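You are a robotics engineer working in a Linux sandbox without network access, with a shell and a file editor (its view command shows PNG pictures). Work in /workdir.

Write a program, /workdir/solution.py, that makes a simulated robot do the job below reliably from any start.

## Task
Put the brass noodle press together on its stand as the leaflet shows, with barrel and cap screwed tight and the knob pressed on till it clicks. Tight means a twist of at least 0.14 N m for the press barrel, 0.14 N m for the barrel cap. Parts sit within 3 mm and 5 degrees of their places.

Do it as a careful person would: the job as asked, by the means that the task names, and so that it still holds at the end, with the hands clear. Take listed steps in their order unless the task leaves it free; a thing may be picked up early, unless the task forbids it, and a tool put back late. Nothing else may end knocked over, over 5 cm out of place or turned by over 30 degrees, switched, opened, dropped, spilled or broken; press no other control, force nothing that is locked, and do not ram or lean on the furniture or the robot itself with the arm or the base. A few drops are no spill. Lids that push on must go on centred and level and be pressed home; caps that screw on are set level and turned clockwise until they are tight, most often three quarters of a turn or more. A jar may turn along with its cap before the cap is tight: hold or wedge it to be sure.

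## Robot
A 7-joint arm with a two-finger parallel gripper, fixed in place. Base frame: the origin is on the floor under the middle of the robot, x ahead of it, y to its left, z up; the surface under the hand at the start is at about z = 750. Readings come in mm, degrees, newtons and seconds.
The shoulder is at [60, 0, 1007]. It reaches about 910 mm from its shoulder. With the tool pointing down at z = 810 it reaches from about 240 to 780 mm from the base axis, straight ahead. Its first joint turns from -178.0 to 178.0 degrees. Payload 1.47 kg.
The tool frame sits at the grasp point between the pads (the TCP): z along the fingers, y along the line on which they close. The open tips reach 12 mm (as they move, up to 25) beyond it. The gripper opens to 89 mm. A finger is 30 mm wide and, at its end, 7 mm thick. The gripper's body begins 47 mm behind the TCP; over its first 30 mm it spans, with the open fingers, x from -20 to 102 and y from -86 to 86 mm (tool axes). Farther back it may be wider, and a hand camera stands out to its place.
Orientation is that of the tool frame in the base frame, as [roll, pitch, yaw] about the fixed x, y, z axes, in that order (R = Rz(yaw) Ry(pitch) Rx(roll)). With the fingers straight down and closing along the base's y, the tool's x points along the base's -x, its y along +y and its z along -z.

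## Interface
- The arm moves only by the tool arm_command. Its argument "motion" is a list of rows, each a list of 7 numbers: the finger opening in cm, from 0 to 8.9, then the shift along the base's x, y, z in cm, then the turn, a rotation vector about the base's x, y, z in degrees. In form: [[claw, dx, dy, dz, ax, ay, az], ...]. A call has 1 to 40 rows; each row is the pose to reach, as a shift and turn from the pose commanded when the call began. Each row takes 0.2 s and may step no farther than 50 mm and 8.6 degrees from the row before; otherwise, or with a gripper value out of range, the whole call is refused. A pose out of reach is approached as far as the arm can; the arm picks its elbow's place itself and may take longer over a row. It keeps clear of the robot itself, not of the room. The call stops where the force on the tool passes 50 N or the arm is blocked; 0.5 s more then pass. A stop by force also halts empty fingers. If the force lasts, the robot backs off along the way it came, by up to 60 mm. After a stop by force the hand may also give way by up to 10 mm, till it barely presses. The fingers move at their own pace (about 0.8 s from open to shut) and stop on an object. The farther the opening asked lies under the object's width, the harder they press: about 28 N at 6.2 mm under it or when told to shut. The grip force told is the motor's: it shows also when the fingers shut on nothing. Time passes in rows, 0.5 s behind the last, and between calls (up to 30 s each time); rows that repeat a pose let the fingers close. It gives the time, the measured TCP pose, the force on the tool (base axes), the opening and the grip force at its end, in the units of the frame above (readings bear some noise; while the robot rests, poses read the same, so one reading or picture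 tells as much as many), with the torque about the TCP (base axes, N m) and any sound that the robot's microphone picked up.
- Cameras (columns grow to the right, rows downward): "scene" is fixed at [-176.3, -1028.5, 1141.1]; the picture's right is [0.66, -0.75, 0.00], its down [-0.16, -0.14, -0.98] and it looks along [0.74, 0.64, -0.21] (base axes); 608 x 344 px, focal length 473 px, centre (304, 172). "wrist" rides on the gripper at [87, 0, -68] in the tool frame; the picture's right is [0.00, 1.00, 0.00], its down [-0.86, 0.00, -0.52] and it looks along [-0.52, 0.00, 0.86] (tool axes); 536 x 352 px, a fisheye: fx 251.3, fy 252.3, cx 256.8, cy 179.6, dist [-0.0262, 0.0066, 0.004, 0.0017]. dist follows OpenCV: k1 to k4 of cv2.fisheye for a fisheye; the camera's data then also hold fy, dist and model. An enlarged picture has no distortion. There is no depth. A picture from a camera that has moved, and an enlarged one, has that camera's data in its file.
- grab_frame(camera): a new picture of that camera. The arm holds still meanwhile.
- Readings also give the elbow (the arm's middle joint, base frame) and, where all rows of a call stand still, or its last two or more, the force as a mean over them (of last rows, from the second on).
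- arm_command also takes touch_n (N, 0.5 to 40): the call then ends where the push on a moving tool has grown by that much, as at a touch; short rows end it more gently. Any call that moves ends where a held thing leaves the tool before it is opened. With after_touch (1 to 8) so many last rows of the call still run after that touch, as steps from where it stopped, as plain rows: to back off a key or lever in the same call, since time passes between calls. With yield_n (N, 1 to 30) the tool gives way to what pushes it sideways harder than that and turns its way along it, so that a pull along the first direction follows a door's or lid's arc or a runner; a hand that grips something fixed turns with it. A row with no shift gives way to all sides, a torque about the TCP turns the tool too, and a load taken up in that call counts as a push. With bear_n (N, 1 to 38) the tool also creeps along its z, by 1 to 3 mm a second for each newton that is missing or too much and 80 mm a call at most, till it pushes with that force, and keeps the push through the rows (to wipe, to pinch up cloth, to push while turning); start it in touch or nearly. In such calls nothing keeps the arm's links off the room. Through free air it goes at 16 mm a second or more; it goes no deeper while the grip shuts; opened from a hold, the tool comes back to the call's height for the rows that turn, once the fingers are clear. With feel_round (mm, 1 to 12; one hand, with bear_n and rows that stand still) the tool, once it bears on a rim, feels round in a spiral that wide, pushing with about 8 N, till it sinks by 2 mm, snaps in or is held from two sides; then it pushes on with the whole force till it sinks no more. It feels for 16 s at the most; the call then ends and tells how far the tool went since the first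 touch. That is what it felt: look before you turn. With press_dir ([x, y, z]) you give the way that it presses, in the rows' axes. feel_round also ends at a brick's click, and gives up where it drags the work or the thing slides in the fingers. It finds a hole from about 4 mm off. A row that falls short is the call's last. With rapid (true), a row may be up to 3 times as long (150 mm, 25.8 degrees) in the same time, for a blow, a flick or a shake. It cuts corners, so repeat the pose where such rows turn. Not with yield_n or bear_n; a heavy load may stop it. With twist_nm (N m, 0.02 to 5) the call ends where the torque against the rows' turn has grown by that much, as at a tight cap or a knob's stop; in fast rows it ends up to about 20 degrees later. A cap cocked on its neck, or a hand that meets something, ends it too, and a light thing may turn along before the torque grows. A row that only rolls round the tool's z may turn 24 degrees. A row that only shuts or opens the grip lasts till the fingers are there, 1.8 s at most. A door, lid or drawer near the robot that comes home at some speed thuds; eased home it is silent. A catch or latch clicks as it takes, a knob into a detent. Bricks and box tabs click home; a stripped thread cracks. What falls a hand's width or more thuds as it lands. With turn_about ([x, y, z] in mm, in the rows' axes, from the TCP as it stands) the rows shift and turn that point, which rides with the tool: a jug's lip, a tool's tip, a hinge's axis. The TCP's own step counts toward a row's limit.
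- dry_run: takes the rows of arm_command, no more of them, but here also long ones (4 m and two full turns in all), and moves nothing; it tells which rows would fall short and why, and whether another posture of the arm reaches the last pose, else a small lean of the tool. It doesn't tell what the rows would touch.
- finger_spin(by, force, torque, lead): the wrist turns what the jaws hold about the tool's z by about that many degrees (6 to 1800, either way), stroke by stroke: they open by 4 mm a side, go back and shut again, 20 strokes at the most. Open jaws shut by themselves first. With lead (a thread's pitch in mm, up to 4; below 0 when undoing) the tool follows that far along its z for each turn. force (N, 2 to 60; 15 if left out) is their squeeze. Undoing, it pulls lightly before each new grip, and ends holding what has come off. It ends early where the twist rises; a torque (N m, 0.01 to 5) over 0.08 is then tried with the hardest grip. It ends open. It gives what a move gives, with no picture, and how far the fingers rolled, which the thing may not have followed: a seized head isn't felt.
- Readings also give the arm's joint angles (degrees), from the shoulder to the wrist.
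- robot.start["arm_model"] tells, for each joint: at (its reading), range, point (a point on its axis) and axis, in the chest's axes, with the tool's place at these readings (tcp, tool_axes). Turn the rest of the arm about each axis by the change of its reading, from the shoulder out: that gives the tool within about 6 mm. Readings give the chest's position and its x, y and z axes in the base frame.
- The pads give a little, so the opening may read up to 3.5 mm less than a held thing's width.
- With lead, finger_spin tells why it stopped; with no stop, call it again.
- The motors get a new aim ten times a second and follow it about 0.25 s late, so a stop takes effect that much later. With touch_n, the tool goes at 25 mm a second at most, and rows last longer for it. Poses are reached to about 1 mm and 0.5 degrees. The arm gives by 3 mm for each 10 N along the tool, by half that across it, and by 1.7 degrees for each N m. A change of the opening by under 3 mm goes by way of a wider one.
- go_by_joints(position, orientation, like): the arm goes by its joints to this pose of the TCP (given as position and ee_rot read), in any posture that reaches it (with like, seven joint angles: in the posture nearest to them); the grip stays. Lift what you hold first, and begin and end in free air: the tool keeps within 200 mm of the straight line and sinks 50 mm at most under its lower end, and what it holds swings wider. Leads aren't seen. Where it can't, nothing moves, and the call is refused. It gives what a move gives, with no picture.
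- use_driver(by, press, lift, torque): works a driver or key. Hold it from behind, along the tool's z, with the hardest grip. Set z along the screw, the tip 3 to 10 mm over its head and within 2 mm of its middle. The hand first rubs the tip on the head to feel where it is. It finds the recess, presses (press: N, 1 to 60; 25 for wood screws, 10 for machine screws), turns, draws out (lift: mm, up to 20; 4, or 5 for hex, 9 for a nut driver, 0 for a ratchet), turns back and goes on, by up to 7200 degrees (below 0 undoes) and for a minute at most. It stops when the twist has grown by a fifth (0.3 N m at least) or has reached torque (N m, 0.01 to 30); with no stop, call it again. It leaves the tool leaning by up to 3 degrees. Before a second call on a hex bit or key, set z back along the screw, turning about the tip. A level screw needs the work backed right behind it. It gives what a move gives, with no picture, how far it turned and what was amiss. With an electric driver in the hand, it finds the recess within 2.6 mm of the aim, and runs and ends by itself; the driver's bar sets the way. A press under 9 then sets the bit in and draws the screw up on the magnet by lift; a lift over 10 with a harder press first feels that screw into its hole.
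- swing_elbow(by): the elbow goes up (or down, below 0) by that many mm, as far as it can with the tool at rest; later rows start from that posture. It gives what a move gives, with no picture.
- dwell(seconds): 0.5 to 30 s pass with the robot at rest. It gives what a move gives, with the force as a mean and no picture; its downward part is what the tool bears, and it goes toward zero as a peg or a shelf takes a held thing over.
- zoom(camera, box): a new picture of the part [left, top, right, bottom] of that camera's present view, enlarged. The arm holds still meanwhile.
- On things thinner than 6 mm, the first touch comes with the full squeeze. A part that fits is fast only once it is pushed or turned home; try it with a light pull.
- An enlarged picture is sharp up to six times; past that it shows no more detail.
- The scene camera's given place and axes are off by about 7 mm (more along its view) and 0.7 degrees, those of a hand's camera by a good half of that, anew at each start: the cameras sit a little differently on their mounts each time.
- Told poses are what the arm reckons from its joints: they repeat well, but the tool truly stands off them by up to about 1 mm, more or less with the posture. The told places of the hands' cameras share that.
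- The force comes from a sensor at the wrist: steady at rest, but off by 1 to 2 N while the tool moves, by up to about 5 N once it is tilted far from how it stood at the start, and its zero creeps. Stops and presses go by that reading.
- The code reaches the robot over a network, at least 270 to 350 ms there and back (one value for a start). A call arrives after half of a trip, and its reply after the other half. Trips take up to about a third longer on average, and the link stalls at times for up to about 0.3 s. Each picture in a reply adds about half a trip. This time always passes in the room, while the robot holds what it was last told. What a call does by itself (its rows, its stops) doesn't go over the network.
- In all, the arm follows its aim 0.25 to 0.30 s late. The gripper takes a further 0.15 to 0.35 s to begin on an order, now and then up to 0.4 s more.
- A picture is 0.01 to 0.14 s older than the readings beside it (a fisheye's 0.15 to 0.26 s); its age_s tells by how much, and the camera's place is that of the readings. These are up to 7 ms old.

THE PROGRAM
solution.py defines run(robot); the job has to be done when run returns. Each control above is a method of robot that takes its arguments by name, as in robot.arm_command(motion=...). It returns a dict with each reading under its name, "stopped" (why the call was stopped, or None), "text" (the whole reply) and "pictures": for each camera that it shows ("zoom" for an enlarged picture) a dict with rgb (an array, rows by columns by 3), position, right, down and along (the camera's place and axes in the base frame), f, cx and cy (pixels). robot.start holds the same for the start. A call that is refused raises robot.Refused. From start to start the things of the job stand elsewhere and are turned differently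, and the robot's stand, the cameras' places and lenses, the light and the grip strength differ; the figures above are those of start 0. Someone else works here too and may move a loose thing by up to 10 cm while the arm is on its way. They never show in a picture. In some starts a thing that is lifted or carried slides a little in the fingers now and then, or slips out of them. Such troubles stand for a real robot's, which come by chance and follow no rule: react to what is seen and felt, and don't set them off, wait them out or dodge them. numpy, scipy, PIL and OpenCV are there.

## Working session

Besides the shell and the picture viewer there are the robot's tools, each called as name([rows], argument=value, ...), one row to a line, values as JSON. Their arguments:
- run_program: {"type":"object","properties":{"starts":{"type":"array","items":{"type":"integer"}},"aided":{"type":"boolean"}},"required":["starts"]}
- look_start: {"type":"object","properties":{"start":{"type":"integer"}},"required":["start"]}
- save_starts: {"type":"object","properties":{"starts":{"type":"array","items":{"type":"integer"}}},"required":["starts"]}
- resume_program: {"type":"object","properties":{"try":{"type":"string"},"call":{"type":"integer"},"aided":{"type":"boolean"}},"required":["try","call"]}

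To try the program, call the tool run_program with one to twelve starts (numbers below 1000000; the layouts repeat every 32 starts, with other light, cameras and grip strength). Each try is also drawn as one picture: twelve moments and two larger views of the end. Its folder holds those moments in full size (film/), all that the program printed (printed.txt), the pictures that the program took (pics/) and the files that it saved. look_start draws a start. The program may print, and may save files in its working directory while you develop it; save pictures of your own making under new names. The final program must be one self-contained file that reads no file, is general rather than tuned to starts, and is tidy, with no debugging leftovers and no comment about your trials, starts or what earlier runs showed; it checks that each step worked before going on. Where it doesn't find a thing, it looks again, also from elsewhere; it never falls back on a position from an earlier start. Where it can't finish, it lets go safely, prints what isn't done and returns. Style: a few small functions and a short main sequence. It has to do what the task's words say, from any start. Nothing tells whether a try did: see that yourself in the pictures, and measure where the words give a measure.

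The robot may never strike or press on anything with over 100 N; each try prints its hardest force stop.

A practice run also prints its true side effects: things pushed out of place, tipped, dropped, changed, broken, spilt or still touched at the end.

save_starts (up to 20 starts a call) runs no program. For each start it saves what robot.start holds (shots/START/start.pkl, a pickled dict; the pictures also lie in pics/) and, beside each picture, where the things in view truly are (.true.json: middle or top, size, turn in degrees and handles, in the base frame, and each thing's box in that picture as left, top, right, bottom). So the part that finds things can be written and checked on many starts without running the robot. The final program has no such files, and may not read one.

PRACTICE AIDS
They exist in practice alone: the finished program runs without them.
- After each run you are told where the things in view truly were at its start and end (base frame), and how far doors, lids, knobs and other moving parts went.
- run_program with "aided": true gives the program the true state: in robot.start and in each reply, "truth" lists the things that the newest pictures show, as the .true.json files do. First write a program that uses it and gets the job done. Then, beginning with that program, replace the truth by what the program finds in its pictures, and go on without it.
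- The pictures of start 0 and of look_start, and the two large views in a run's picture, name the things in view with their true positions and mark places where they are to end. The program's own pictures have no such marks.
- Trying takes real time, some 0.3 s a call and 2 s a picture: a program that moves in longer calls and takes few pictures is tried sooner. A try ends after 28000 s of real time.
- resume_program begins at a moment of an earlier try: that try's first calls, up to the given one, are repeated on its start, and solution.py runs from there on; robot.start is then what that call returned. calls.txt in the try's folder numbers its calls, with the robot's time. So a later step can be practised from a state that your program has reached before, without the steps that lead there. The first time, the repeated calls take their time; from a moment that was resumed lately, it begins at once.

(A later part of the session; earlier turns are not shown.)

```bash
cd /workdir && cat build.sh && wc dev/*.py && cat dev/a_vision.py
```

```text
#!/bin/bash
# ./build.sh -> debug build; ./build.sh final -> clean solution.py
cd /workdir
if [ "$1" = final ]; then cat dev/a_vision.py dev/b_arm.py | grep -v '# DEBUG' > solution.py
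else cat dev/a_vision.py dev/b_arm.py dev/c_debug.py $1 > solution.py; fi
python3 -m py_compile solution.py && wc -l solution.py
  444  2771 21857 dev/a_vision.py
  701  3933 32586 dev/b_arm.py
   39   129  2546 dev/base.py
   38   157  2278 dev/c_debug.py
    6    22   361 dev/ed.py
   59   167  3869 dev/fit0.py
   49   200  2808 dev/fit1.py
   23    80  1276 dev/load.py
   27   109  1942 dev/t1.py
   10    47   701 dev/t2.py
   20    72  1128 dev/t3.py
   11    43   686 dev/t4.py
   19   112   934 dev/x_drop.py
 1446  7842 72972 total
"""Assemble the brass noodle press: die, barrel, plunger, cap and knob, in the leaflet's order.

Every part is a body of revolution, so its pose is a foot point and an axis. Poses are found by
fitting the part's outline to edges in wrist pictures. Units are mm, degrees and newtons.
"""
from collections import namedtuple
from contextlib import suppress
from copy import copy
from itertools import cycle, product

import cv2
import numpy as np
from scipy import ndimage
from scipy.optimize import least_squares
from scipy.spatial import ConvexHull, cKDTree
from scipy.spatial.transform import Rotation

UP = np.array([0.0, 0.0, 1.0])
TABLE = 750.0
BOARD = TABLE + 8
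OPEN = 89.0                                     # the gripper's widest opening
PLAY = 13.0                                     # how much wider than a part the fingers open
CLEARANCE = 12.0                                # how far the hand and its load pass over things
PRESS_REACH = 660.0                             # the stand's greatest distance from the shoulder
THREAD_PITCH = 2.0
TWIST = 0.22                                    # N m; tight is 0.14 or more
SURE = 0.25                                     # a fit with this score is believed
FAINT = 0.15                                    # one with this score counts only as a hint
TRIES = 10                                      # for each part
SCANS = ((490, (15, -12, -38)), (520, (20, -8, -35)), (460, (38, 10, -18, -46)))    # radius and bearings
SHOULDER = np.array([60.0, 0.0, 1007.0])
CAMERA = np.array([86.5, 0.0, -68.0])           # in the tool frame
VOXEL = 4.0
GRID_ORIGIN = np.array([280.0, -660.0, TABLE - 8])
GRID_SHAPE = (165, 300, 32)
RAY_STEPS = np.geomspace(0.8, 150, 70)
BRASS, RED, WOOD, EDGE = range(4)

Pose = namedtuple("Pose", "foot axis")
Fit = namedtuple("Fit", "score pose")
Hand = namedtuple("Hand", "position turn")


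class Setback(Exception):
    """A step did not go as it should; it may be tried again."""


# ---------------------------------------------------------------- geometry

def unit(v):
    return v / np.maximum(np.linalg.norm(v, axis=-1, keepdims=True), 1e-9)


def tilt(axis):
    return np.degrees(np.arccos(np.clip(axis[2], -1, 1)))


def bearing(v):
    return np.degrees(np.arctan2(v[1], v[0]))


def euler(roll, pitch, yaw):
    return Rotation.from_euler("xyz", [roll, pitch, yaw], degrees=True).as_matrix()


def frame(axis):
    """The shortest rotation that takes the vertical to this axis."""
    return euler(0, tilt(axis), bearing(axis)) @ euler(0, 0, -bearing(axis))


def revolve(rz, angle):
    r, z, angle = np.broadcast_arrays(rz[..., 0], rz[..., 1], angle)
    return np.stack([r * np.cos(angle), r * np.sin(angle), z], -1)


class Shape:
    """A body of revolution, from anticlockwise (radius, height) sections."""

    colour = BRASS

    def __init__(self, *sections):
        self.sections = [np.array(s, float) for s in sections]
        self.radius, self.height = np.vstack(self.sections).max(0)
        solid = np.zeros((1100, 400), np.uint8)
        rims, walls = [], []
        for corners in self.sections:
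            cv2.fillPoly(solid, [np.int32((corners + [0, 2]) * 5 + 0.5)], 1)
            sides = np.roll(corners, -1, 0) - corners
            normals = unit(sides[:, ::-1] * [1, -1])
            walls.append([])
            for i, corner in enumerate(corners):
                if corner[0] > 0 and sides[i] @ normals[i - 1] < 0:
                    angle = np.arange(0, 2 * np.pi, 2 / corner[0])
                    rims.append(np.stack([revolve(v, angle) for v in (corner, normals[i - 1], normals[i])]))
                length = np.linalg.norm(sides[i])
                if 2 * corner[0] + sides[i, 0] > 0:
                    walls[-1] += [(corner + sides[i] * t / length, normals[i]) for t in np.arange(1, length, 2)]
        self.solid = cv2.erode(solid, np.ones((3, 3), np.uint8)) > 0
        self.rims = np.concatenate(rims, 1)
        self.walls = np.concatenate(walls).swapaxes(0, 1)
        self.skin = self.scatter(np.concatenate(walls), 900)[0]
        self.probe = self.scatter(np.array(walls[0]), 120)
        self.middle = self.probe[0][:, 2].mean()

    @staticmethod
    def scatter(walls, count):
        """Points spread evenly over revolved walls, and their normals."""
        area = np.cumsum(walls[:, 0, 0])
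        chosen = walls[np.searchsorted(area, np.linspace(0, area[-1], count, endpoint=False))]
        return revolve(chosen.swapaxes(0, 1), 2.39996 * np.arange(count))

    def points(self, pose):
        return pose.foot + self.skin @ frame(pose.axis).T

    def leaned(self, pose, axis):
        """The pose with another axis and the same middle."""
        return Pose(pose.foot + self.middle * (pose.axis - axis), axis)

    def contains(self, pose, points):
        x, y, z = np.moveaxis(np.float32(points - pose.foot) @ np.float32(frame(pose.axis)), -1, 0)
        return self.solid[np.int32(np.clip((z + 2) * 5 + 0.5, 0, 1099)),
                          np.int32(np.minimum(np.sqrt(x * x + y * y) * 5 + 0.5, 399))]

    def hides(self, pose, points, camera):
        rays = points + RAY_STEPS[:, None, None] * unit(camera - points)
        return self.contains(pose, rays).any(0)

    def outline(self, pose, camera):
        """Points of the outline that a camera sees, and the outward normal at each."""
        turn = frame(pose.axis)
        eye = (camera - pose.foot) @ turn
        rim, before, after = self.rims
        a, b = (((eye - rim) * n).sum(1, keepdims=True) for n in (before, after))
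        grazed = (a * b < 0) | (a > 0) & (abs(before[:, 2:]) > 0.9) | (b > 0) & (abs(after[:, 2:]) > 0.9)
        rim, outward = rim[grazed[:, 0]], (before + after)[grazed[:, 0]]
        across = unit(np.cross(np.cross(UP, rim), eye - rim))
        wall, normal = self.walls
        cosine = ((wall - [0, eye[2]]) * normal).sum(1) / (normal[:, 0] * np.hypot(*eye[:2]) + 1e-9)
        side = abs(cosine) < 1
        angles = np.arctan2(eye[1], eye[0]) + np.outer([-1, 1], np.arccos(cosine[side]))
        points = np.vstack([rim, *revolve(wall[side], angles)])
        normals = np.vstack([across * np.sign((across * outward).sum(1))[:, None], *revolve(normal[side], angles)])
        points, normals = pose.foot + points @ turn.T, normals @ turn.T
        seen = ~self.hides(pose, points, camera)
        return points[seen], normals[seen]


class Part(Shape):
    """A part of the press; its first section is the one that has the colour.

    width, band: the diameter that is gripped, and between which heights
    lying, waists: the tilts at which it can rest other than upright, and the heights to grip it at then
    mouth, seat: its foot's height over the stand's where it begins to enter, and when home
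    proud: how far above its seat it stops when it is lowered into place
    """

    def __init__(self, name, colour, *sections, width, band, lying=(), waists=(), mouth=0, seat=0, proud=0):
        super().__init__(*sections)
        self.name, self.colour, self.width, self.band = name, colour, width, band
        self.lying, self.waists = lying, waists or [np.mean(band)]
        self.mouth, self.seat, self.proud = mouth, seat, proud


STAND = Part("stand", BRASS,
             [(54, 2.4), (72, 2.4), (72, 12.2), (71.4, 12.9), (54.7, 12.9), (54, 12.2)],
             [(19, 38), (34, 38), (34, 45.7), (33.3, 46.3), (26.5, 46.3), (26.5, 59.5), (25.7, 60.3),
              (24, 60.3), (23.3, 59.5), (23.3, 57), (19.5, 57), (19, 56.5)],
             width=53, band=(48, 60))
DIE = Part("die", BRASS,
           [(0, 0), (21.6, 0), (22.4, 0.8), (22.4, 5.3), (21.6, 6.1), (0, 6.1)],
           width=45, band=(1, 6), mouth=60, seat=57, proud=3)
BARREL = Part("barrel", BRASS,
              [(27.2, 0), (31.1, 0), (31.7, 0.6), (31.7, 17.8), (31.2, 18.3), (24.1, 18.3), (24.1, 94.2),
               (23.3, 95), (22, 95), (21.2, 94.2), (21.2, 15.5), (27.2, 15.5)],
              width=48, band=(55, 95), lying=(96, 180), waists=(45, 60), mouth=63, seat=47.5, proud=6)
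PLUNGER = Part("plunger", BRASS,
               [(0, 0), (18.8, 0), (19.8, 1), (19.8, 14), (18.8, 15), (0, 15)],
               [(0, 15), (7, 15), (7, 104), (5, 104), (5, 116.5), (3.7, 117.8), (0, 117.8)],
               width=14, band=(85, 104), lying=(98,), waists=(65, 50, 85), mouth=142.5, seat=63, proud=8)
CAP = Part("cap", BRASS,
           [(24.7, 0), (28, 0), (28.6, 0.6), (28.6, 15.5), (28.1, 16), (11.7, 16), (11.7, 22.6), (11.2, 23.1),
            (8.8, 23.1), (7.9, 22.2), (7.9, 12), (24.7, 12)],
           width=57, band=(3, 16), lying=(90, 180), mouth=181, seat=130.5, proud=6)
KNOB = Part("knob", RED,
            [(6.6, 0), (11.9, 0), (11.9, 15), (20.9, 18), (20.9, 27.5), (19.5, 30), (12, 35), (0, 35),
             (0, 15), (5.4, 15), (5.4, 1.2)],
            width=41.5, band=(12, 27), lying=(63, 90, 180), waists=(22.5,), mouth=181, seat=167, proud=2)
PARTS = (DIE, BARREL, PLUNGER, CAP, KNOB)
HOLE_RINGS = (0, 5.5, 11, 16)                   # the radii on which the die's holes lie


def fingertip(opening):
    """How far the fingertips reach beyond the TCP."""
    return np.sqrt(55 ** 2 - (opening / 2 - 9) ** 2) - 29.8


def hand_boxes(opening):
    """The hand as (low, high) corners in the tool frame: six finger boxes, then body, camera, wrist."""
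    y, z = opening / 2, fingertip(opening)
    finger = np.array([[(-15, y, z - 25), (15, y + 8, z)],
                       [(-16, y, z - 48), (16, y + 15, z - 18)],
                       [(-20, y, -77), (20, max(y + 42, 62), z - 46)]])
    return np.concatenate([finger, np.sort(finger * [1, -1, 1], 1),
                           [[(-39, -52, -170), (39, 52, -77)],
                            [(39, -22, -125), (122, 22, -58)],
                            [(-50, -50, -300), (50, 50, -150)]]])


def lattice(boxes, counts=(2, 2, 2)):
    """Points spread through each box; its corners unless more are asked for."""
    shares = np.array(list(product(*(np.linspace(0, 1, count) for count in counts))))
    return boxes[:, :1] + shares * (boxes[:, 1:] - boxes[:, :1])


def cells(points):
    """The grid's row and column under each point."""
    return tuple(np.clip(np.int32((points - GRID_ORIGIN) / VOXEL + 0.5), 0, np.subtract(GRID_SHAPE, 1)).T[:2])


# ---------------------------------------------------------------- seeing

class Lens:
    """What is learnt about the wrist camera: its colour cast and how it sits on its mount."""

    def __init__(self, rgb):
        log = np.log(rgb.reshape(-1, 3) + 8.0)
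        tint = log - log.mean(1, keepdims=True)
        self.cast = np.median(tint[(np.ptp(tint, axis=1) < 0.35) & (log.mean(1) > 4)], 0)
        self.shift = np.zeros(3)
        self.turn = np.zeros(3)


class View:
    """An enlarged wrist picture. The fingers are masked out; solids are (shape, pose) of what is in the way."""

    def __init__(self, picture, lens, fingers, solids=()):
        self.picture, self.lens, self.solids = picture, lens, solids
        blurred = cv2.GaussianBlur(np.float32(picture["rgb"]), (0, 0), 0.7)
        self.log = np.float32(np.log(blurred + 8) - lens.cast)
        self.classes = self.classify()
        self.free = np.pad(np.ones(np.subtract(self.log.shape[:2], 4), np.uint8), 2)
        for corners in fingers:
            hull = cv2.convexHull(np.int32(self.project(corners)))
            cv2.fillConvexPoly(self.free, hull, 0)
            cv2.polylines(self.free, [hull], True, 0, int(picture["f"] / 50))

    def behind(self, solids):
        view = copy(self)
        view.solids = solids
        return view

    @property
    def axes(self):
        told = np.array([self.picture[k] for k in ("right", "down", "along")])
        return Rotation.from_rotvec(-self.lens.turn).as_matrix() @ told

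    @property
    def eye(self):
        return self.picture["position"] + self.lens.shift @ self.axes

    def project(self, points):
        local = np.float32(points - self.eye) @ np.float32(self.axes.T)
        centre = np.float32([self.picture["cx"], self.picture["cy"]])
        return centre + np.float32(self.picture["f"]) * local[..., :2] / np.maximum(local[..., 2:], 5)

    def sample(self, image, points):
        """The image's values at a table of points, and whether each is in plain view."""
        pixels = self.project(points)
        return (cv2.remap(image, pixels, None, cv2.INTER_LINEAR),
                cv2.remap(self.free, pixels, None, cv2.INTER_NEAREST) > 0)

    def classify(self):
        """For each pixel, from 0 to 1: is it BRASS, RED, WOOD, on the EDGE of something that is not brass?"""
        rg, gb = self.log[..., 0] - self.log[..., 1], self.log[..., 1] - self.log[..., 2]
        brass = np.clip((gb - rg - 0.2) / 0.2, 0, 1)
        contrast = cv2.morphologyEx(self.log.mean(2), cv2.MORPH_GRADIENT, np.ones((3, 3)))
        return np.clip(np.dstack([brass,
                                  (rg - 0.5 * gb - 0.11) / 0.08,
                                  (abs(gb - 0.3) < 0.16) & (abs(rg - 0.6 * gb) < 0.06),
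                                  (contrast - 0.05) / 0.05 * (cv2.dilate(brass, np.ones((7, 7))) < 0.5)]), 0, 1)

    def edges(self, shape, pose, span):
        """Outline points and normals, offsets along them, the edge strength there, and a pixel's size."""
        points, normals = shape.outline(pose, self.eye)
        pixel = max((points.mean(0) - self.eye) @ self.axes[2], 50) / self.picture["f"]
        step = max(pixel / 2, span / 40)
        count = int(span / step) + 5
        offsets = np.arange(-count, count + 1) * step
        lines = points[:, None] + offsets[:, None] * normals[:, None]
        values, free = self.sample(self.log, lines)
        colour = self.sample(self.classes, lines)[0][..., shape.colour]
        leaving = np.maximum(ndimage.correlate1d(colour, np.sign(np.arange(5, -6, -1)) / 5, axis=1), 0)
        change = values[:, 2:] - values[:, :-2]
        shade = change.mean(2)
        strength = np.sqrt(4 * ((change - shade[..., None]) ** 2).sum(2) + 0.5 * shade ** 2)
        peak = strength == ndimage.maximum_filter1d(strength, 3, axis=1)
        strength = peak * free[:, 1:-1] * strength ** 2 / (strength ** 2 + 0.07 ** 2)
        seen = free[:, count]
        for solid, where in self.solids:
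            if solid is not shape:
                seen = seen & ~solid.hides(where, points, self.eye)
        return points[seen], normals[seen], offsets[1:-1], strength[seen], leaving[seen, 1:-1], pixel

    def holes(self, pose):
        """Rays from the camera to the small dark spots on the upper face of a die in this pose."""
        x, y = np.mgrid[-20:20:0.4, -20:20:0.4]
        face = pose.foot + np.dstack([x, y, np.full_like(x, DIE.height)]) @ frame(pose.axis).T
        shade = cv2.GaussianBlur(self.sample(self.log, face)[0][..., 0], (0, 0), 1.2)
        ring = np.uint8(abs(np.hypot(*np.mgrid[-5:6, -5:6]) - 4.7) < 0.6)
        spots, count = ndimage.label((cv2.erode(shade, ring) - shade > 0.06) & (np.hypot(x, y) < 20))
        return np.reshape([face[spots == i + 1].mean(0) - self.eye for i in range(count)], (-1, 3))


def solve(matches, span, stiffness):
    """The step that best brings outline points onto edges, and the share of points that it does."""
    step = np.zeros(len(stiffness))
    for width in span * np.array([0.8, 0.5, 0.35, 0.25]):
        normal, target, support = stiffness.copy(), 0.0, []
        for rows, offsets, strength, leaving, pixel in matches:
            near = strength / (1 + ((offsets - (rows @ step)[:, None]) / max(width, pixel, 0.4)) ** 2) ** 2
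            support.append(near.max(1))
            near *= 1 + leaving * span
            weight = near.max(1) / (pixel + 0.2) ** 2
            normal += rows.T @ (rows * weight[:, None])
            target += rows.T @ (weight * offsets[near.argmax(1)])
        step = np.linalg.solve(normal, target)
    support = np.concatenate(support)
    return step, support.sum() / (len(support) + 10)


def plausibility(shape, pose, views):
    """1 where the shape sinks into nothing and shows its colour, or in the die's case its holes."""
    body = pose.foot + (shape.probe[0] - 2 * shape.probe[1]) @ frame(pose.axis).T
    sunk = [solid.contains(where, body).mean() > 0.12 for solid, where in views[0].solids if solid is not shape]
    if any(sunk) or shape.points(pose)[:, 2].min() < TABLE - 4:
        return 0.0
    if shape is DIE:
        return np.clip(max(len(view.holes(pose)) for view in views) / 12 - 0.6, 0, 1)
    colour = np.concatenate([values[free] for values, free in (v.sample(v.classes, body[None]) for v in views)])
    return min(2 * colour[:, shape.colour].sum() / (len(colour) + 1), 1.0)


def fit(shape, pose, views, spans=(6, 3, 1.5, 1), plane=None, lens=None):
    """Refine a pose against the views; returns it with a score from 0 to 1.

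    With plane, a normal, it moves only in that plane. With lens, the camera's mounting is refined too.
    """
    for span in spans:
        across = frame(pose.axis)[:, :2]
        stiffness = np.diag([1, 1, 1, 1e3, 1e3] + ([3, 3, 3, 1e6, 1e6, 1e6] if lens else []))
        if plane is not None:
            stiffness[:3, :3] += 1e8 * np.outer(plane, plane)
            stiffness[3:5, 3:5] += 1e10 * (np.eye(2) - np.outer(plane @ across, plane @ across))
        centre, matches = pose.foot + shape.middle * pose.axis, []
        for view in views:
            points, normals, *found = view.edges(shape, pose, span)
            rows = [normals, np.cross(points - centre, normals) @ across]
            if lens:
                rows += [-normals @ view.axes.T, -np.cross(points - view.eye, normals) @ view.axes.T]
            matches.append((np.hstack(rows), *found))
        step, score = solve(matches, span, stiffness)
        axis = Rotation.from_rotvec(across @ step[3:5]).apply(pose.axis)
        pose = Pose(centre + step[:3] - shape.middle * axis, axis)
        if lens:
            lens.shift, lens.turn = lens.shift + step[5:8], lens.turn + step[8:]
    return Fit(score * plausibility(shape, pose, views), pose)


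def fit_holes(pose, views):
    """The die's pose that puts the holes seen onto their rings; this is finer than its outline."""
    sights = [(view.eye, view.holes(pose)) for view in views]

    def moved(step):
        return Pose(pose.foot + step[:3], unit(pose.axis + np.r_[step[3:], 0] / DIE.radius))

    def misses(step):
        foot, axis = moved(step)
        top = foot + DIE.height * axis
        spots = np.vstack([eye - top + rays * ((top - eye) @ axis / (rays @ axis))[:, None] for eye, rays in sights])
        return abs(np.linalg.norm(spots, axis=1)[:, None] - HOLE_RINGS).min(1)

    return moved(least_squares(misses, np.zeros(5), loss="cauchy", f_scale=0.3).x)


def best(fits):
    return max(fits, key=lambda f: f.score, default=Fit(0.0, None))


def best_fit(shape, starts, views, plane=None):
    """Fit roughly from every starting pose, then finely from the best three."""
    rough = sorted((fit(shape, pose, views, (8, 5, 3), plane) for pose in starts), key=lambda f: -f.score)
    return best(fit(shape, f.pose, views, (4, 3, 2, 1), plane) for f in rough[:3])


def carve(views):
    """For each voxel over the table and each class, the share of the views that agree on it."""
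    voxels = np.float32(GRID_ORIGIN + VOXEL * np.indices(GRID_SHAPE).reshape(3, GRID_SHAPE[0], -1).transpose(1, 2, 0))
    votes, count = np.float32(0), np.float32(0)
    for view in views:
        values, free = view.sample(view.classes, voxels)
        votes, count = votes + values * free[..., None], count + free[..., None]
    return np.moveaxis(votes / np.maximum(count, 2.5), -1, 0).reshape(-1, *GRID_SHAPE)


def guesses(part, volume, axes, count):
    """Poses in which the part is filled with its colour and has none of it just beside it."""
    hull = volume[part.colour].ravel()
    filled = np.flatnonzero(hull > 0.6)
    filled = filled[::1 + len(filled) // 20000]
    places = GRID_ORIGIN + VOXEL * np.column_stack(np.unravel_index(filled, GRID_SHAPE))
    strides = np.array([GRID_SHAPE[1] * GRID_SHAPE[2], GRID_SHAPE[2], 1])
    found = []
    for axis in axes if len(filled) else ():
        points, normals = part.probe @ frame(axis).T
        top = (points - 2 * normals)[points[:, 2].argmax()]
        shells = [np.int32(np.round((points + depth * normals - top) / VOXEL)) @ strides for depth in (-2, 4)]
        inner, outer = (hull.take(filled[:, None] + shell, mode="clip") for shell in shells)
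        score = np.average(inner - outer, axis=1, weights=0.25 + np.hypot(*normals.T[:2]))
        score *= places[:, 2] - top[2] + points[:, 2].min() > TABLE - 5
        for _ in range(5):
            i = score.argmax()
            found.append(Fit(score[i], Pose(places[i] - top, axis)))
            score[np.linalg.norm(places - places[i], axis=1) < 25] = -1
    return [f.pose for f in sorted(found, key=lambda f: -f.score)[:count]]


def leaning(tilts, step):
    """Axes with these tilts, all round the vertical."""
    return [euler(0, t, yaw) @ UP for t in tilts for yaw in range(0, 360 if t % 180 else 1, step)]


def search(part, volume, views):
    """The part's likeliest pose anywhere on the table."""
    starts = guesses(part, volume, [UP], 5) + guesses(part, volume, leaning([12, 28], 60), 4)
    for angle in part.lying:
        starts += guesses(part, volume, leaning([angle], 15), 3 if angle == 180 else 10)
    return best_fit(part, starts, views)


def refine(part, pose, views):
    """The part's exact pose from close views; a squat part is tried in all the ways it can rest."""
    axes = [pose.axis, UP] + (leaning(part.lying, 45) if part.height < 2 * part.radius else [])
    pose = best_fit(part, [part.leaned(pose, axis) for axis in axes], views).pose
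    return best_fit(part, [part.leaned(pose, frame(pose.axis) @ axis) for axis in leaning([0, 9], 60)], views)
```

```bash
cd /workdir && cat dev/b_arm.py | head -420
```

```text
# ---------------------------------------------------------------- moving

def azimuth(point):
    return bearing(point - SHOULDER)


def distance_out(point):
    return np.linalg.norm((point - SHOULDER)[..., :2], axis=-1)


def relative_yaw(hand):
    """Where the camera stands out: 0 is away from the robot, and the wrist's stop is near 180."""
    return (bearing(hand.turn[:, 1]) + 90 - azimuth(hand.position) + 180) % 360 - 180


def slack(hand):
    """How much farther the arm could stretch."""
    wrist = (hand.position - SHOULDER) @ hand.turn - [0, 0, 247]
    return 642 - np.hypot(wrist[2], np.hypot(*wrist[:2]) - 76)


def within_reach(hand, farthest=np.inf):
    """The pose, drawn toward the robot as far as is needed."""
    inward = -2 * unit((hand.position - SHOULDER) * [1, 1, 0])
    while distance_out(hand.position) > (400 if slack(hand) < 0 else farthest):
        hand = shifted(hand, inward)
    return hand


def shifted(hand, shift):
    return Hand(hand.position + shift, hand.turn)


def in_world(hand, pose):
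    return Pose(hand.position + hand.turn @ pose.foot, hand.turn @ pose.axis)


def in_hand(hand, pose):
    return Pose((pose.foot - hand.position) @ hand.turn, pose.axis @ hand.turn)


def slant(hold):
    """The tool's pitch when the part that it holds is upright."""
    return np.degrees(np.arctan2(-hold.axis[0], -hold.axis[2]))


def holding_at(hold, foot, yaw, part_tilt=0):
    """The hand's pose that puts the held part's foot at this point, with this tilt."""
    turn = euler(180, slant(hold) - np.sign(slant(hold)) * part_tilt, yaw)
    return Hand(foot - turn @ hold.foot, turn)


def difference(start, end):
    """Shift and rotation vector from one pose of the hand to another."""
    return end.position - start.position, Rotation.from_matrix(end.turn @ start.turn.T).as_rotvec(degrees=True)


def subdivide(waypoints, step):
    """The straight way through the waypoints, in steps short enough for one row each."""
    path = waypoints[:1]
    for start, end in zip(waypoints, waypoints[1:]):
        shift, turn = difference(start, end)
        count = int(max(np.linalg.norm(shift) / step, np.linalg.norm(turn) / 8) + 0.97)
        path += [Hand(start.position + t * shift, Rotation.from_rotvec(t * turn, True).as_matrix() @ start.turn)
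                 for t in np.linspace(0, 1, count + 1)[1:]]
    return path


class Arm:
    """The robot's controls in absolute poses; part is what it holds, and hold that part's pose in the hand."""

    def __init__(self, robot):
        self.robot = robot
        self.lens = Lens(robot.start["pictures"]["wrist"]["rgb"])
        self.claw = OPEN
        self.part = self.hold = None
        self.read(robot.start)

    def read(self, reply):
        self.reply = reply
        self.hand = Hand(np.array(reply["position"]), euler(*reply["ee_rot"]))
        self.opening = reply["opening"]
        trace(self)  # DEBUG
        if self.part and (self.opening < self.part.width - 6 or "left the" in (reply["stopped"] or "")):
            name, self.part = self.part.name, None
            raise Setback(f"the {name} slipped out of the fingers")
        return reply

    def command(self, moves, **options):
        rows = [[self.claw / 10, *map(float, shift / 10), *map(float, turn)] for shift, turn in moves]
        return self.read(self.robot.arm_command(motion=rows, **options))

    def stay(self, rows=2, **options):
        return self.command([np.zeros((2, 3))] * rows, **options)

    def grip(self, opening):
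        self.part, self.claw = None, float(min(opening, OPEN))
        self.stay()

    def follow(self, waypoints, step, **options):
        """Go straight through the waypoints as far as the arm can; returns the distance left."""
        path = subdivide([self.hand, *waypoints], step)
        for i in range(0, len(path) - 1, 20):
            stretch = path[i + 1:i + 21]
            reply = self.command([difference(path[i], hand) for hand in stretch], **options)
            if reply["stopped"] or np.linalg.norm(stretch[-1].position - self.hand.position) > 10:
                break
        return np.linalg.norm(waypoints[-1].position - self.hand.position)

    def touch(self, hand, force=4):
        """Go slowly toward a pose until something is touched; returns the distance left."""
        return self.follow([hand], 4, touch_n=force)

    def move(self, *waypoints, step=30):
        """Go through free air. If the shoulder meets its stop, drawing the hand in frees it."""
        left = self.follow(waypoints, step)
        if left > 3: log("   short by", round(left, 1), self.reply["joint angles"], self.reply["text"][:200].split("time_s")[0])  # DEBUG
        if left > 10:
            if abs(self.reply["joint angles"][0]) > 170:
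                self.touch(within_reach(self.hand, distance_out(self.hand.position) - 60))
            raise Setback("the arm did not get through")

    def picture(self, box, solids):
        zoomed = self.robot.zoom(camera="wrist", box=[int(v) for v in box])["pictures"]["zoom"]
        fingers = self.hand.position + lattice(hand_boxes(self.opening)[:6]) @ self.hand.turn.T
        keep(self, zoomed)  # DEBUG
        return View(zoomed, self.lens, fingers, solids)

    def look(self, point, radius, solids=()):
        """An enlarged picture of what lies within the radius of a point."""
        start = self.robot.start
        fisheye = start["pictures"]["wrist"]
        mount = np.array([fisheye[k] for k in ("right", "down", "along")]) @ euler(*start["ee_rot"])
        ray = mount @ ((point - self.hand.position) @ self.hand.turn - CAMERA)
        centre = [fisheye["cx"], fisheye["cy"]] + fisheye["f"] * np.radians(tilt(unit(ray))) * unit(ray[:2])
        half = np.clip(fisheye["f"] * radius / np.linalg.norm(ray), 35, 130)
        centre = np.clip(centre, half, np.array(fisheye["rgb"].shape[1::-1]) - half)
        return self.picture([*(centre - half), *(centre + half)], solids)


class Bench:
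    """What is known of the table: the parts' poses, the press so far, the board and other things."""

    def __init__(self):
        self.poses = {}
        self.mounted = []
        self.press = STAND
        self.board = self.spots = self.clutter = np.zeros((0, 3))
        self.failed_grips = []
        self.scans = cycle(SCANS)

    def add(self, part):
        self.mounted.append(part)
        self.poses.pop(part)
        self.press = Shape(*self.press.sections, *(section + [0, part.seat] for section in part.sections))

    def place(self, part):
        return Pose(self.poses[STAND].foot + part.seat * UP, UP)

    def on_press(self, part):
        return part in self.poses and np.linalg.norm(self.poses[part].foot - self.place(part).foot) < 15

    def solids(self):
        return [(self.press, self.poses[STAND])]

    def bore(self):
        """The hollow of the press, in which no loose part lies."""
        top = min(self.press.height, PLUNGER.mouth) - 5
        return [(Shape([(0, 0), (24, 0), (24, top), (0, top)]), self.poses[STAND])]

    def obstacles(self, but=None):
        loose = [part.points(pose) for part, pose in self.poses.items() if part is not but]
        return np.vstack([np.zeros((0, 3))] + loose + [part.points(self.place(part)) for part in self.mounted])

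    def skyline(self):
        """The height of the tallest thing, wherever it may stand."""
        return self.obstacles()[:, 2].max(initial=BOARD + PLUNGER.height)

    def relief(self, but):
        """A map of how high things stand, each taken 20 mm wider than it is."""
        legs = STAND.points(self.poses[STAND]) * [1, 1, 0] + (TABLE + 47) * UP
        points = np.vstack([self.obstacles(but), self.clutter, legs])
        heights = np.full(GRID_SHAPE[:2], BOARD + 8)
        np.maximum.at(heights, cells(points), points[:, 2])
        return ndimage.maximum_filter(heights, 11)

    def chart(self, volume):
        """Note the board, free spots well inside it, and whatever else stands up from the table."""
        layer = int((BOARD - GRID_ORIGIN[2]) / VOXEL)
        patches, _ = ndimage.label(volume[WOOD, :, :, layer:layer + 1] > 0.7)
        board = patches == 1 + np.bincount(patches.ravel(), minlength=2)[1:].argmax()
        inner = ndimage.distance_transform_edt(board) > 40 / VOXEL
        self.board, spots = (GRID_ORIGIN + VOXEL * (np.argwhere(area) + [0, 0, layer]) for area in (board, inner))
        self.spots = spots[::1 + len(spots) // 60]
        patches, _ = ndimage.label(volume[EDGE] > 0.9, np.ones((3, 3, 3)))
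        marks = GRID_ORIGIN + VOXEL * np.argwhere((patches > 0) & (np.bincount(patches.ravel()) > 5)[patches])
        self.clutter = marks[(marks[:, 2] > BOARD + 8) & (cKDTree(self.obstacles()).query(marks)[0] > 20)]


def way(arm, via, goal):
    """Poses from here past a point to the goal: the tool points down between, and the wrist avoids its stop."""
    first, last = relative_yaw(arm.hand), relative_yaw(goal)
    if abs(first) > 120 and first * arm.reply["joint angles"][6] > 0:
        first -= 360 * np.sign(first)
    stops = [*np.linspace(arm.hand.position, via, 3), *np.linspace(via, goal.position, 3)[1:]]
    between = [Hand(p, euler(180, 0, azimuth(p) + yaw)) for p, yaw in zip(stops, np.linspace(first, last, 5))]
    height = min(arm.hand.position[2], goal.position[2])
    return subdivide([within_reach(Hand(np.r_[p[:2], height], turn)) for p, turn in (arm.hand, *between, goal)], 28)


def travel(arm, bench, goal, hover=False):
    """Go to a pose, or hover over it. The empty hand keeps high; a part is carried low, round or over things."""
    body = np.vstack(lattice(hand_boxes(arm.part.width if arm.part else 30), (3, 3, 5)))
    relief, vias = np.full(GRID_SHAPE[:2], bench.skyline()), [(arm.hand.position + goal.position) / 2]
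    if arm.part:
        body, relief = np.vstack([body, arm.part.points(arm.hold)]), bench.relief(arm.part)
        vias += list(bench.spots[::3])

    def rises(path):
        swept = (position + body @ turn.T for position, turn in path)
        needed = [(relief[cells(points)] - points[:, 2]).max() for points in swept]
        return np.maximum(ndimage.maximum_filter1d(needed, 3) + CLEARANCE, 0)

    path = min((way(arm, via, goal) for via in vias), key=lambda path: (rises(path) + 10).sum())
    path = [shifted(hand, rise * UP) for hand, rise in zip(path, rises(path))]
    arm.move(*map(within_reach, [*path, shifted(goal, hover * rises([goal]) * UP)]))


def overhead(radius, angle, side, pitch=0):
    """A pose high over the table, at this distance and bearing from the shoulder."""
    position = SHOULDER * [1, 1, 0] + revolve(np.array([radius, TABLE + 350]), np.radians(angle))
    return Hand(position, euler(180, pitch, angle + side))


def square_up(arm, bench, toward):
    """Set the elbow upright on the way to a pose; left alone it wanders until the shoulder meets its stop."""
    angle, side = float(azimuth(toward.position)), float(np.clip(relative_yaw(toward), -150, 150))
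    travel(arm, bench, overhead(475, angle, side))
    with suppress(arm.robot.Refused):
        arm.read(arm.robot.go_by_joints(position=arm.reply["position"], orientation=arm.reply["ee_rot"],
                                        like=[angle, 0, 0, 90, 0, 85, -side]))


# ---------------------------------------------------------------- finding things

def look_around(arm, bench, point, radius, solids, offsets, sides=(-120, 0, 120)):
    """Pictures of a point from several sides, the hand standing back from it by the offsets in turn."""
    views = []
    for side, offset in zip(sides[::-1] if relative_yaw(arm.hand) > 0 else sides, cycle(offsets)):
        turn = euler(180, 0, azimuth(point) + side)
        position = np.r_[point[:2], max(TABLE + 215, point[2] + 110)] + offset * turn[:, 0]
        travel(arm, bench, within_reach(Hand(position, turn), 620), hover=True)
        views.append(arm.look(point, radius, solids))
    return views


def scan(arm, bench, radius, angles):
    """Wide pictures of the whole work area."""
    views = []
    arm.claw = OPEN
    for angle in angles:
        for side in (125, 0, -125) if relative_yaw(arm.hand) > 0 else (-125, 0, 125):
            travel(arm, bench, overhead(radius, angle, side) if side else overhead(radius + 70, angle, 0, -12))
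            views.append(arm.picture([127, 0, 387, 260], ()))
    square_up(arm, bench, arm.hand)
    return views


def find_stand(arm, bench, views):
    """Find the stand in wide views, then look closely and calibrate the camera on it."""
    starts = [Pose(np.r_[pose.foot[:2], TABLE], UP) for pose in guesses(STAND, carve(views), [UP], 3)]
    for pose in starts:
        close = look_around(arm, bench, pose.foot + 30 * UP, 90, (), (-5, 70), (-140, -70, 0, 70, 140))
        lens = arm.lens
        before = lens.shift, lens.turn
        found = fit(bench.press, pose, views + close, (16, 12, 8, 5, 3, 2, 1, 1), UP, lens)
        log("stand", found, lens.shift.round(2), np.degrees(lens.turn).round(2))  # DEBUG
        if found.score > SURE:
            bench.poses[STAND] = found.pose
            return close
        lens.shift, lens.turn = before
    raise Setback("the stand was not found")


def survey(arm, bench):
    """Look over the table, each time from other places, and note where everything is."""
    loose = PARTS[len(bench.mounted):]
    placed = [part for part in loose if part is DIE or bench.on_press(part)]
    views = scan(arm, bench, *next(bench.scans))
    views += find_stand(arm, bench, views)
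    views = [view.behind(bench.solids() + bench.bore()) for view in views]
    volume = carve(views)
    for part in loose:
        found = best([search(part, volume, views)] + ([fit_on_press(bench, part, views)] if part in placed else []))
        log("survey", part.name, found)  # DEBUG
        bench.poses.pop(part, None)
        if found.score > FAINT:
            bench.poses[part] = found.pose
    bench.chart(volume)


def fit_on_press(bench, part, views):
    """The part's fit near its place; brass against brass allows only a narrow search."""
    foot, views = bench.place(part).foot, [view.behind(bench.solids()) for view in views]
    return best(fit(part, Pose(foot + rise * UP, UP), views, (3, 2, 1)) for rise in (0, part.proud))


def follow_stand(bench, views):
    """Measure the stand's position anew."""
    found = best(fit(bench.press, bench.poses[STAND], views, spans, UP) for spans in ((3, 2, 1), (12, 8, 5, 3, 2, 1)))
    log("press", found, views=views, shape=bench.press)  # DEBUG
    if found.score < SURE:
        raise Setback("the stand is not where it was")
    bench.poses[STAND] = found.pose


def locate(arm, bench, part):
    """Measure a part's pose from close by, where it is thought to be."""
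    if part not in bench.poses:
        raise Setback(f"the {part.name} was not found")
    pose = bench.poses[part]
    middle = pose.foot + part.height / 2 * pose.axis
    offsets = [70 - 0.5 * (middle[2] - TABLE)]
    arm.claw = OPEN
    if bench.on_press(part):
        views = look_around(arm, bench, middle, 75, [(part, pose)], offsets)
        follow_stand(bench, views)
        found = fit_on_press(bench, part, views)
    else:
        views = look_around(arm, bench, middle, np.hypot(part.radius, part.height / 2) + 20, bench.solids(), offsets)
        found = refine(part, pose, views)
    log("locate", part.name, found, views=views, shape=part)  # DEBUG
    if found.score < SURE:
        raise Setback(f"the {part.name} is not where it was")
    pose = fit_holes(found.pose, views) if part is DIE else found.pose
    bench.poses[part] = part.leaned(pose, UP) if tilt(pose.axis) < 2.5 else pose
    return pose


def reconcile(part, seen, expected):
    """One picture tells distance and lean only roughly; within its error, keep to the hold expected."""
    if np.linalg.norm(seen.axis - expected.axis) < np.radians(2.5):
        seen = part.leaned(seen, expected.axis)
    ray = unit(seen.foot - CAMERA)
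    return Pose(seen.foot + np.clip((expected.foot[0] - seen.foot[0]) / ray[0], -3, 3) * ray, seen.axis)


def measure_hold(arm):
    """See how the part really sits between the pads; it may have slid or swung there."""
    part, hand = arm.part, arm.hand
    pose = in_world(hand, arm.hold)
    view = arm.look(pose.foot + part.height / 2 * pose.axis, np.hypot(part.radius, part.height / 3) + 12)
    pad = np.array([0, 0, fingertip(arm.opening) - 8])
    swung = [Pose(pad + turn @ (arm.hold.foot - pad) + drop * UP, turn @ arm.hold.axis)
             for turn in (euler(0, angle, 0) for angle in (-10, 0, 10)) for drop in (0, 6, 12)]
    near = fit(part, pose, [view], plane=hand.turn[:, 1])
    far = best_fit(part, [in_world(hand, hold) for hold in swung], [view], hand.turn[:, 1])
    found = far if far.score > near.score + 0.03 + np.linalg.norm(far.pose.axis - pose.axis) / 2 else near
    log("hold", part.name, Fit(found.score, in_hand(hand, found.pose)), "was", arm.hold.foot.round(1), round(near.score, 2), views=[view], shape=part, pose=found.pose)  # DEBUG
    if found.score < FAINT:
        raise Setback(f"the {part.name} is not clearly seen in the hand")
    arm.hold = reconcile(part, in_hand(hand, found.pose), arm.hold)
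    log("   taken", arm.hold.foot.round(1), round(slant(arm.hold), 1))  # DEBUG


# ---------------------------------------------------------------- choosing grips and places

def gaps(hand, boxes, points):
    """The distance from each point to the nearest of the hand's boxes."""
    local = ((points - hand.position) @ hand.turn)[:, None]
    return np.linalg.norm(np.maximum(np.maximum(boxes[:, 0] - local, local - boxes[:, 1]), 0), axis=2).min(1)


def crowding(hand, boxes, obstacles, clutter, room):
    """A cost for coming within this room of parts, or near other things, which may be taller than they look."""
    gap = gaps(hand, boxes, obstacles).min(initial=room)
    near = clutter[np.linalg.norm(clutter - hand.position, axis=1) < 250]
    brushed = [(gaps(hand, boxes, near + rise * UP) < 10).sum() for rise in (0, 80)]
    return 400 * (gap < 3) + 60 * max(1 - gap / room, 0) ** 2 + np.sqrt(brushed) @ [3, 1]


def lowest(hand, boxes):
    return hand.position[2] + (lattice(boxes) @ hand.turn[2]).min()


def resting_hand(part, hold, spot, yaw, part_tilt):
    """The hand's pose that rests the held part on a spot."""
    hand = holding_at(hold, spot, yaw, part_tilt)
    points = part.points(in_world(hand, hold))
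    return shifted(hand, spot - np.r_[points[:, :2].mean(0), points[:, 2].min()])


def best_rest(part, hold):
    """The most upright way to set the part down from this hold with the hand clear of the board."""
    boxes = hand_boxes(part.width)
    for angle in (0, *part.lying):
        hand = resting_hand(part, hold, np.zeros(3), 0, angle)
        if lowest(hand, boxes[:6]) > 0.5 and lowest(hand, boxes[6:]) > 8 and hand.turn[2, 2] < -0.08:
            return angle
    return 180


def grips(part, pose):
    """Poses of the hand that close across the part: along its axis if it stands, else from above."""
    low, high = part.band
    if tilt(pose.axis) < 35:
        base, yaws, pitches = frame(pose.axis), range(0, 360, 15), (0, -15, -30)
        heights = [(low + high) / 2]
    else:
        flipped = tilt(pose.axis) > 160
        base = frame(-pose.axis) if flipped else np.eye(3)
        yaws = range(0, 360, 20) if flipped else bearing(pose.axis) + np.array([0, 180])
        pitches, heights = range(-10, 36, 5), part.waists
    for yaw, pitch, height in product(yaws, pitches, heights):
        point, turn = pose.foot + height * pose.axis, base @ euler(180, pitch, yaw)
        room = height - low if tilt(pose.axis) < 35 else point[2] - part.points(pose)[:, 2].min() - 2
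        depth = min((room - 15 * abs(np.sin(np.radians(pitch)))) / np.cos(np.radians(pitch)), 20)
        for bite in {depth, min(depth, 10) if tilt(pose.axis) >= 35 else depth} if depth > 1 else ():
```

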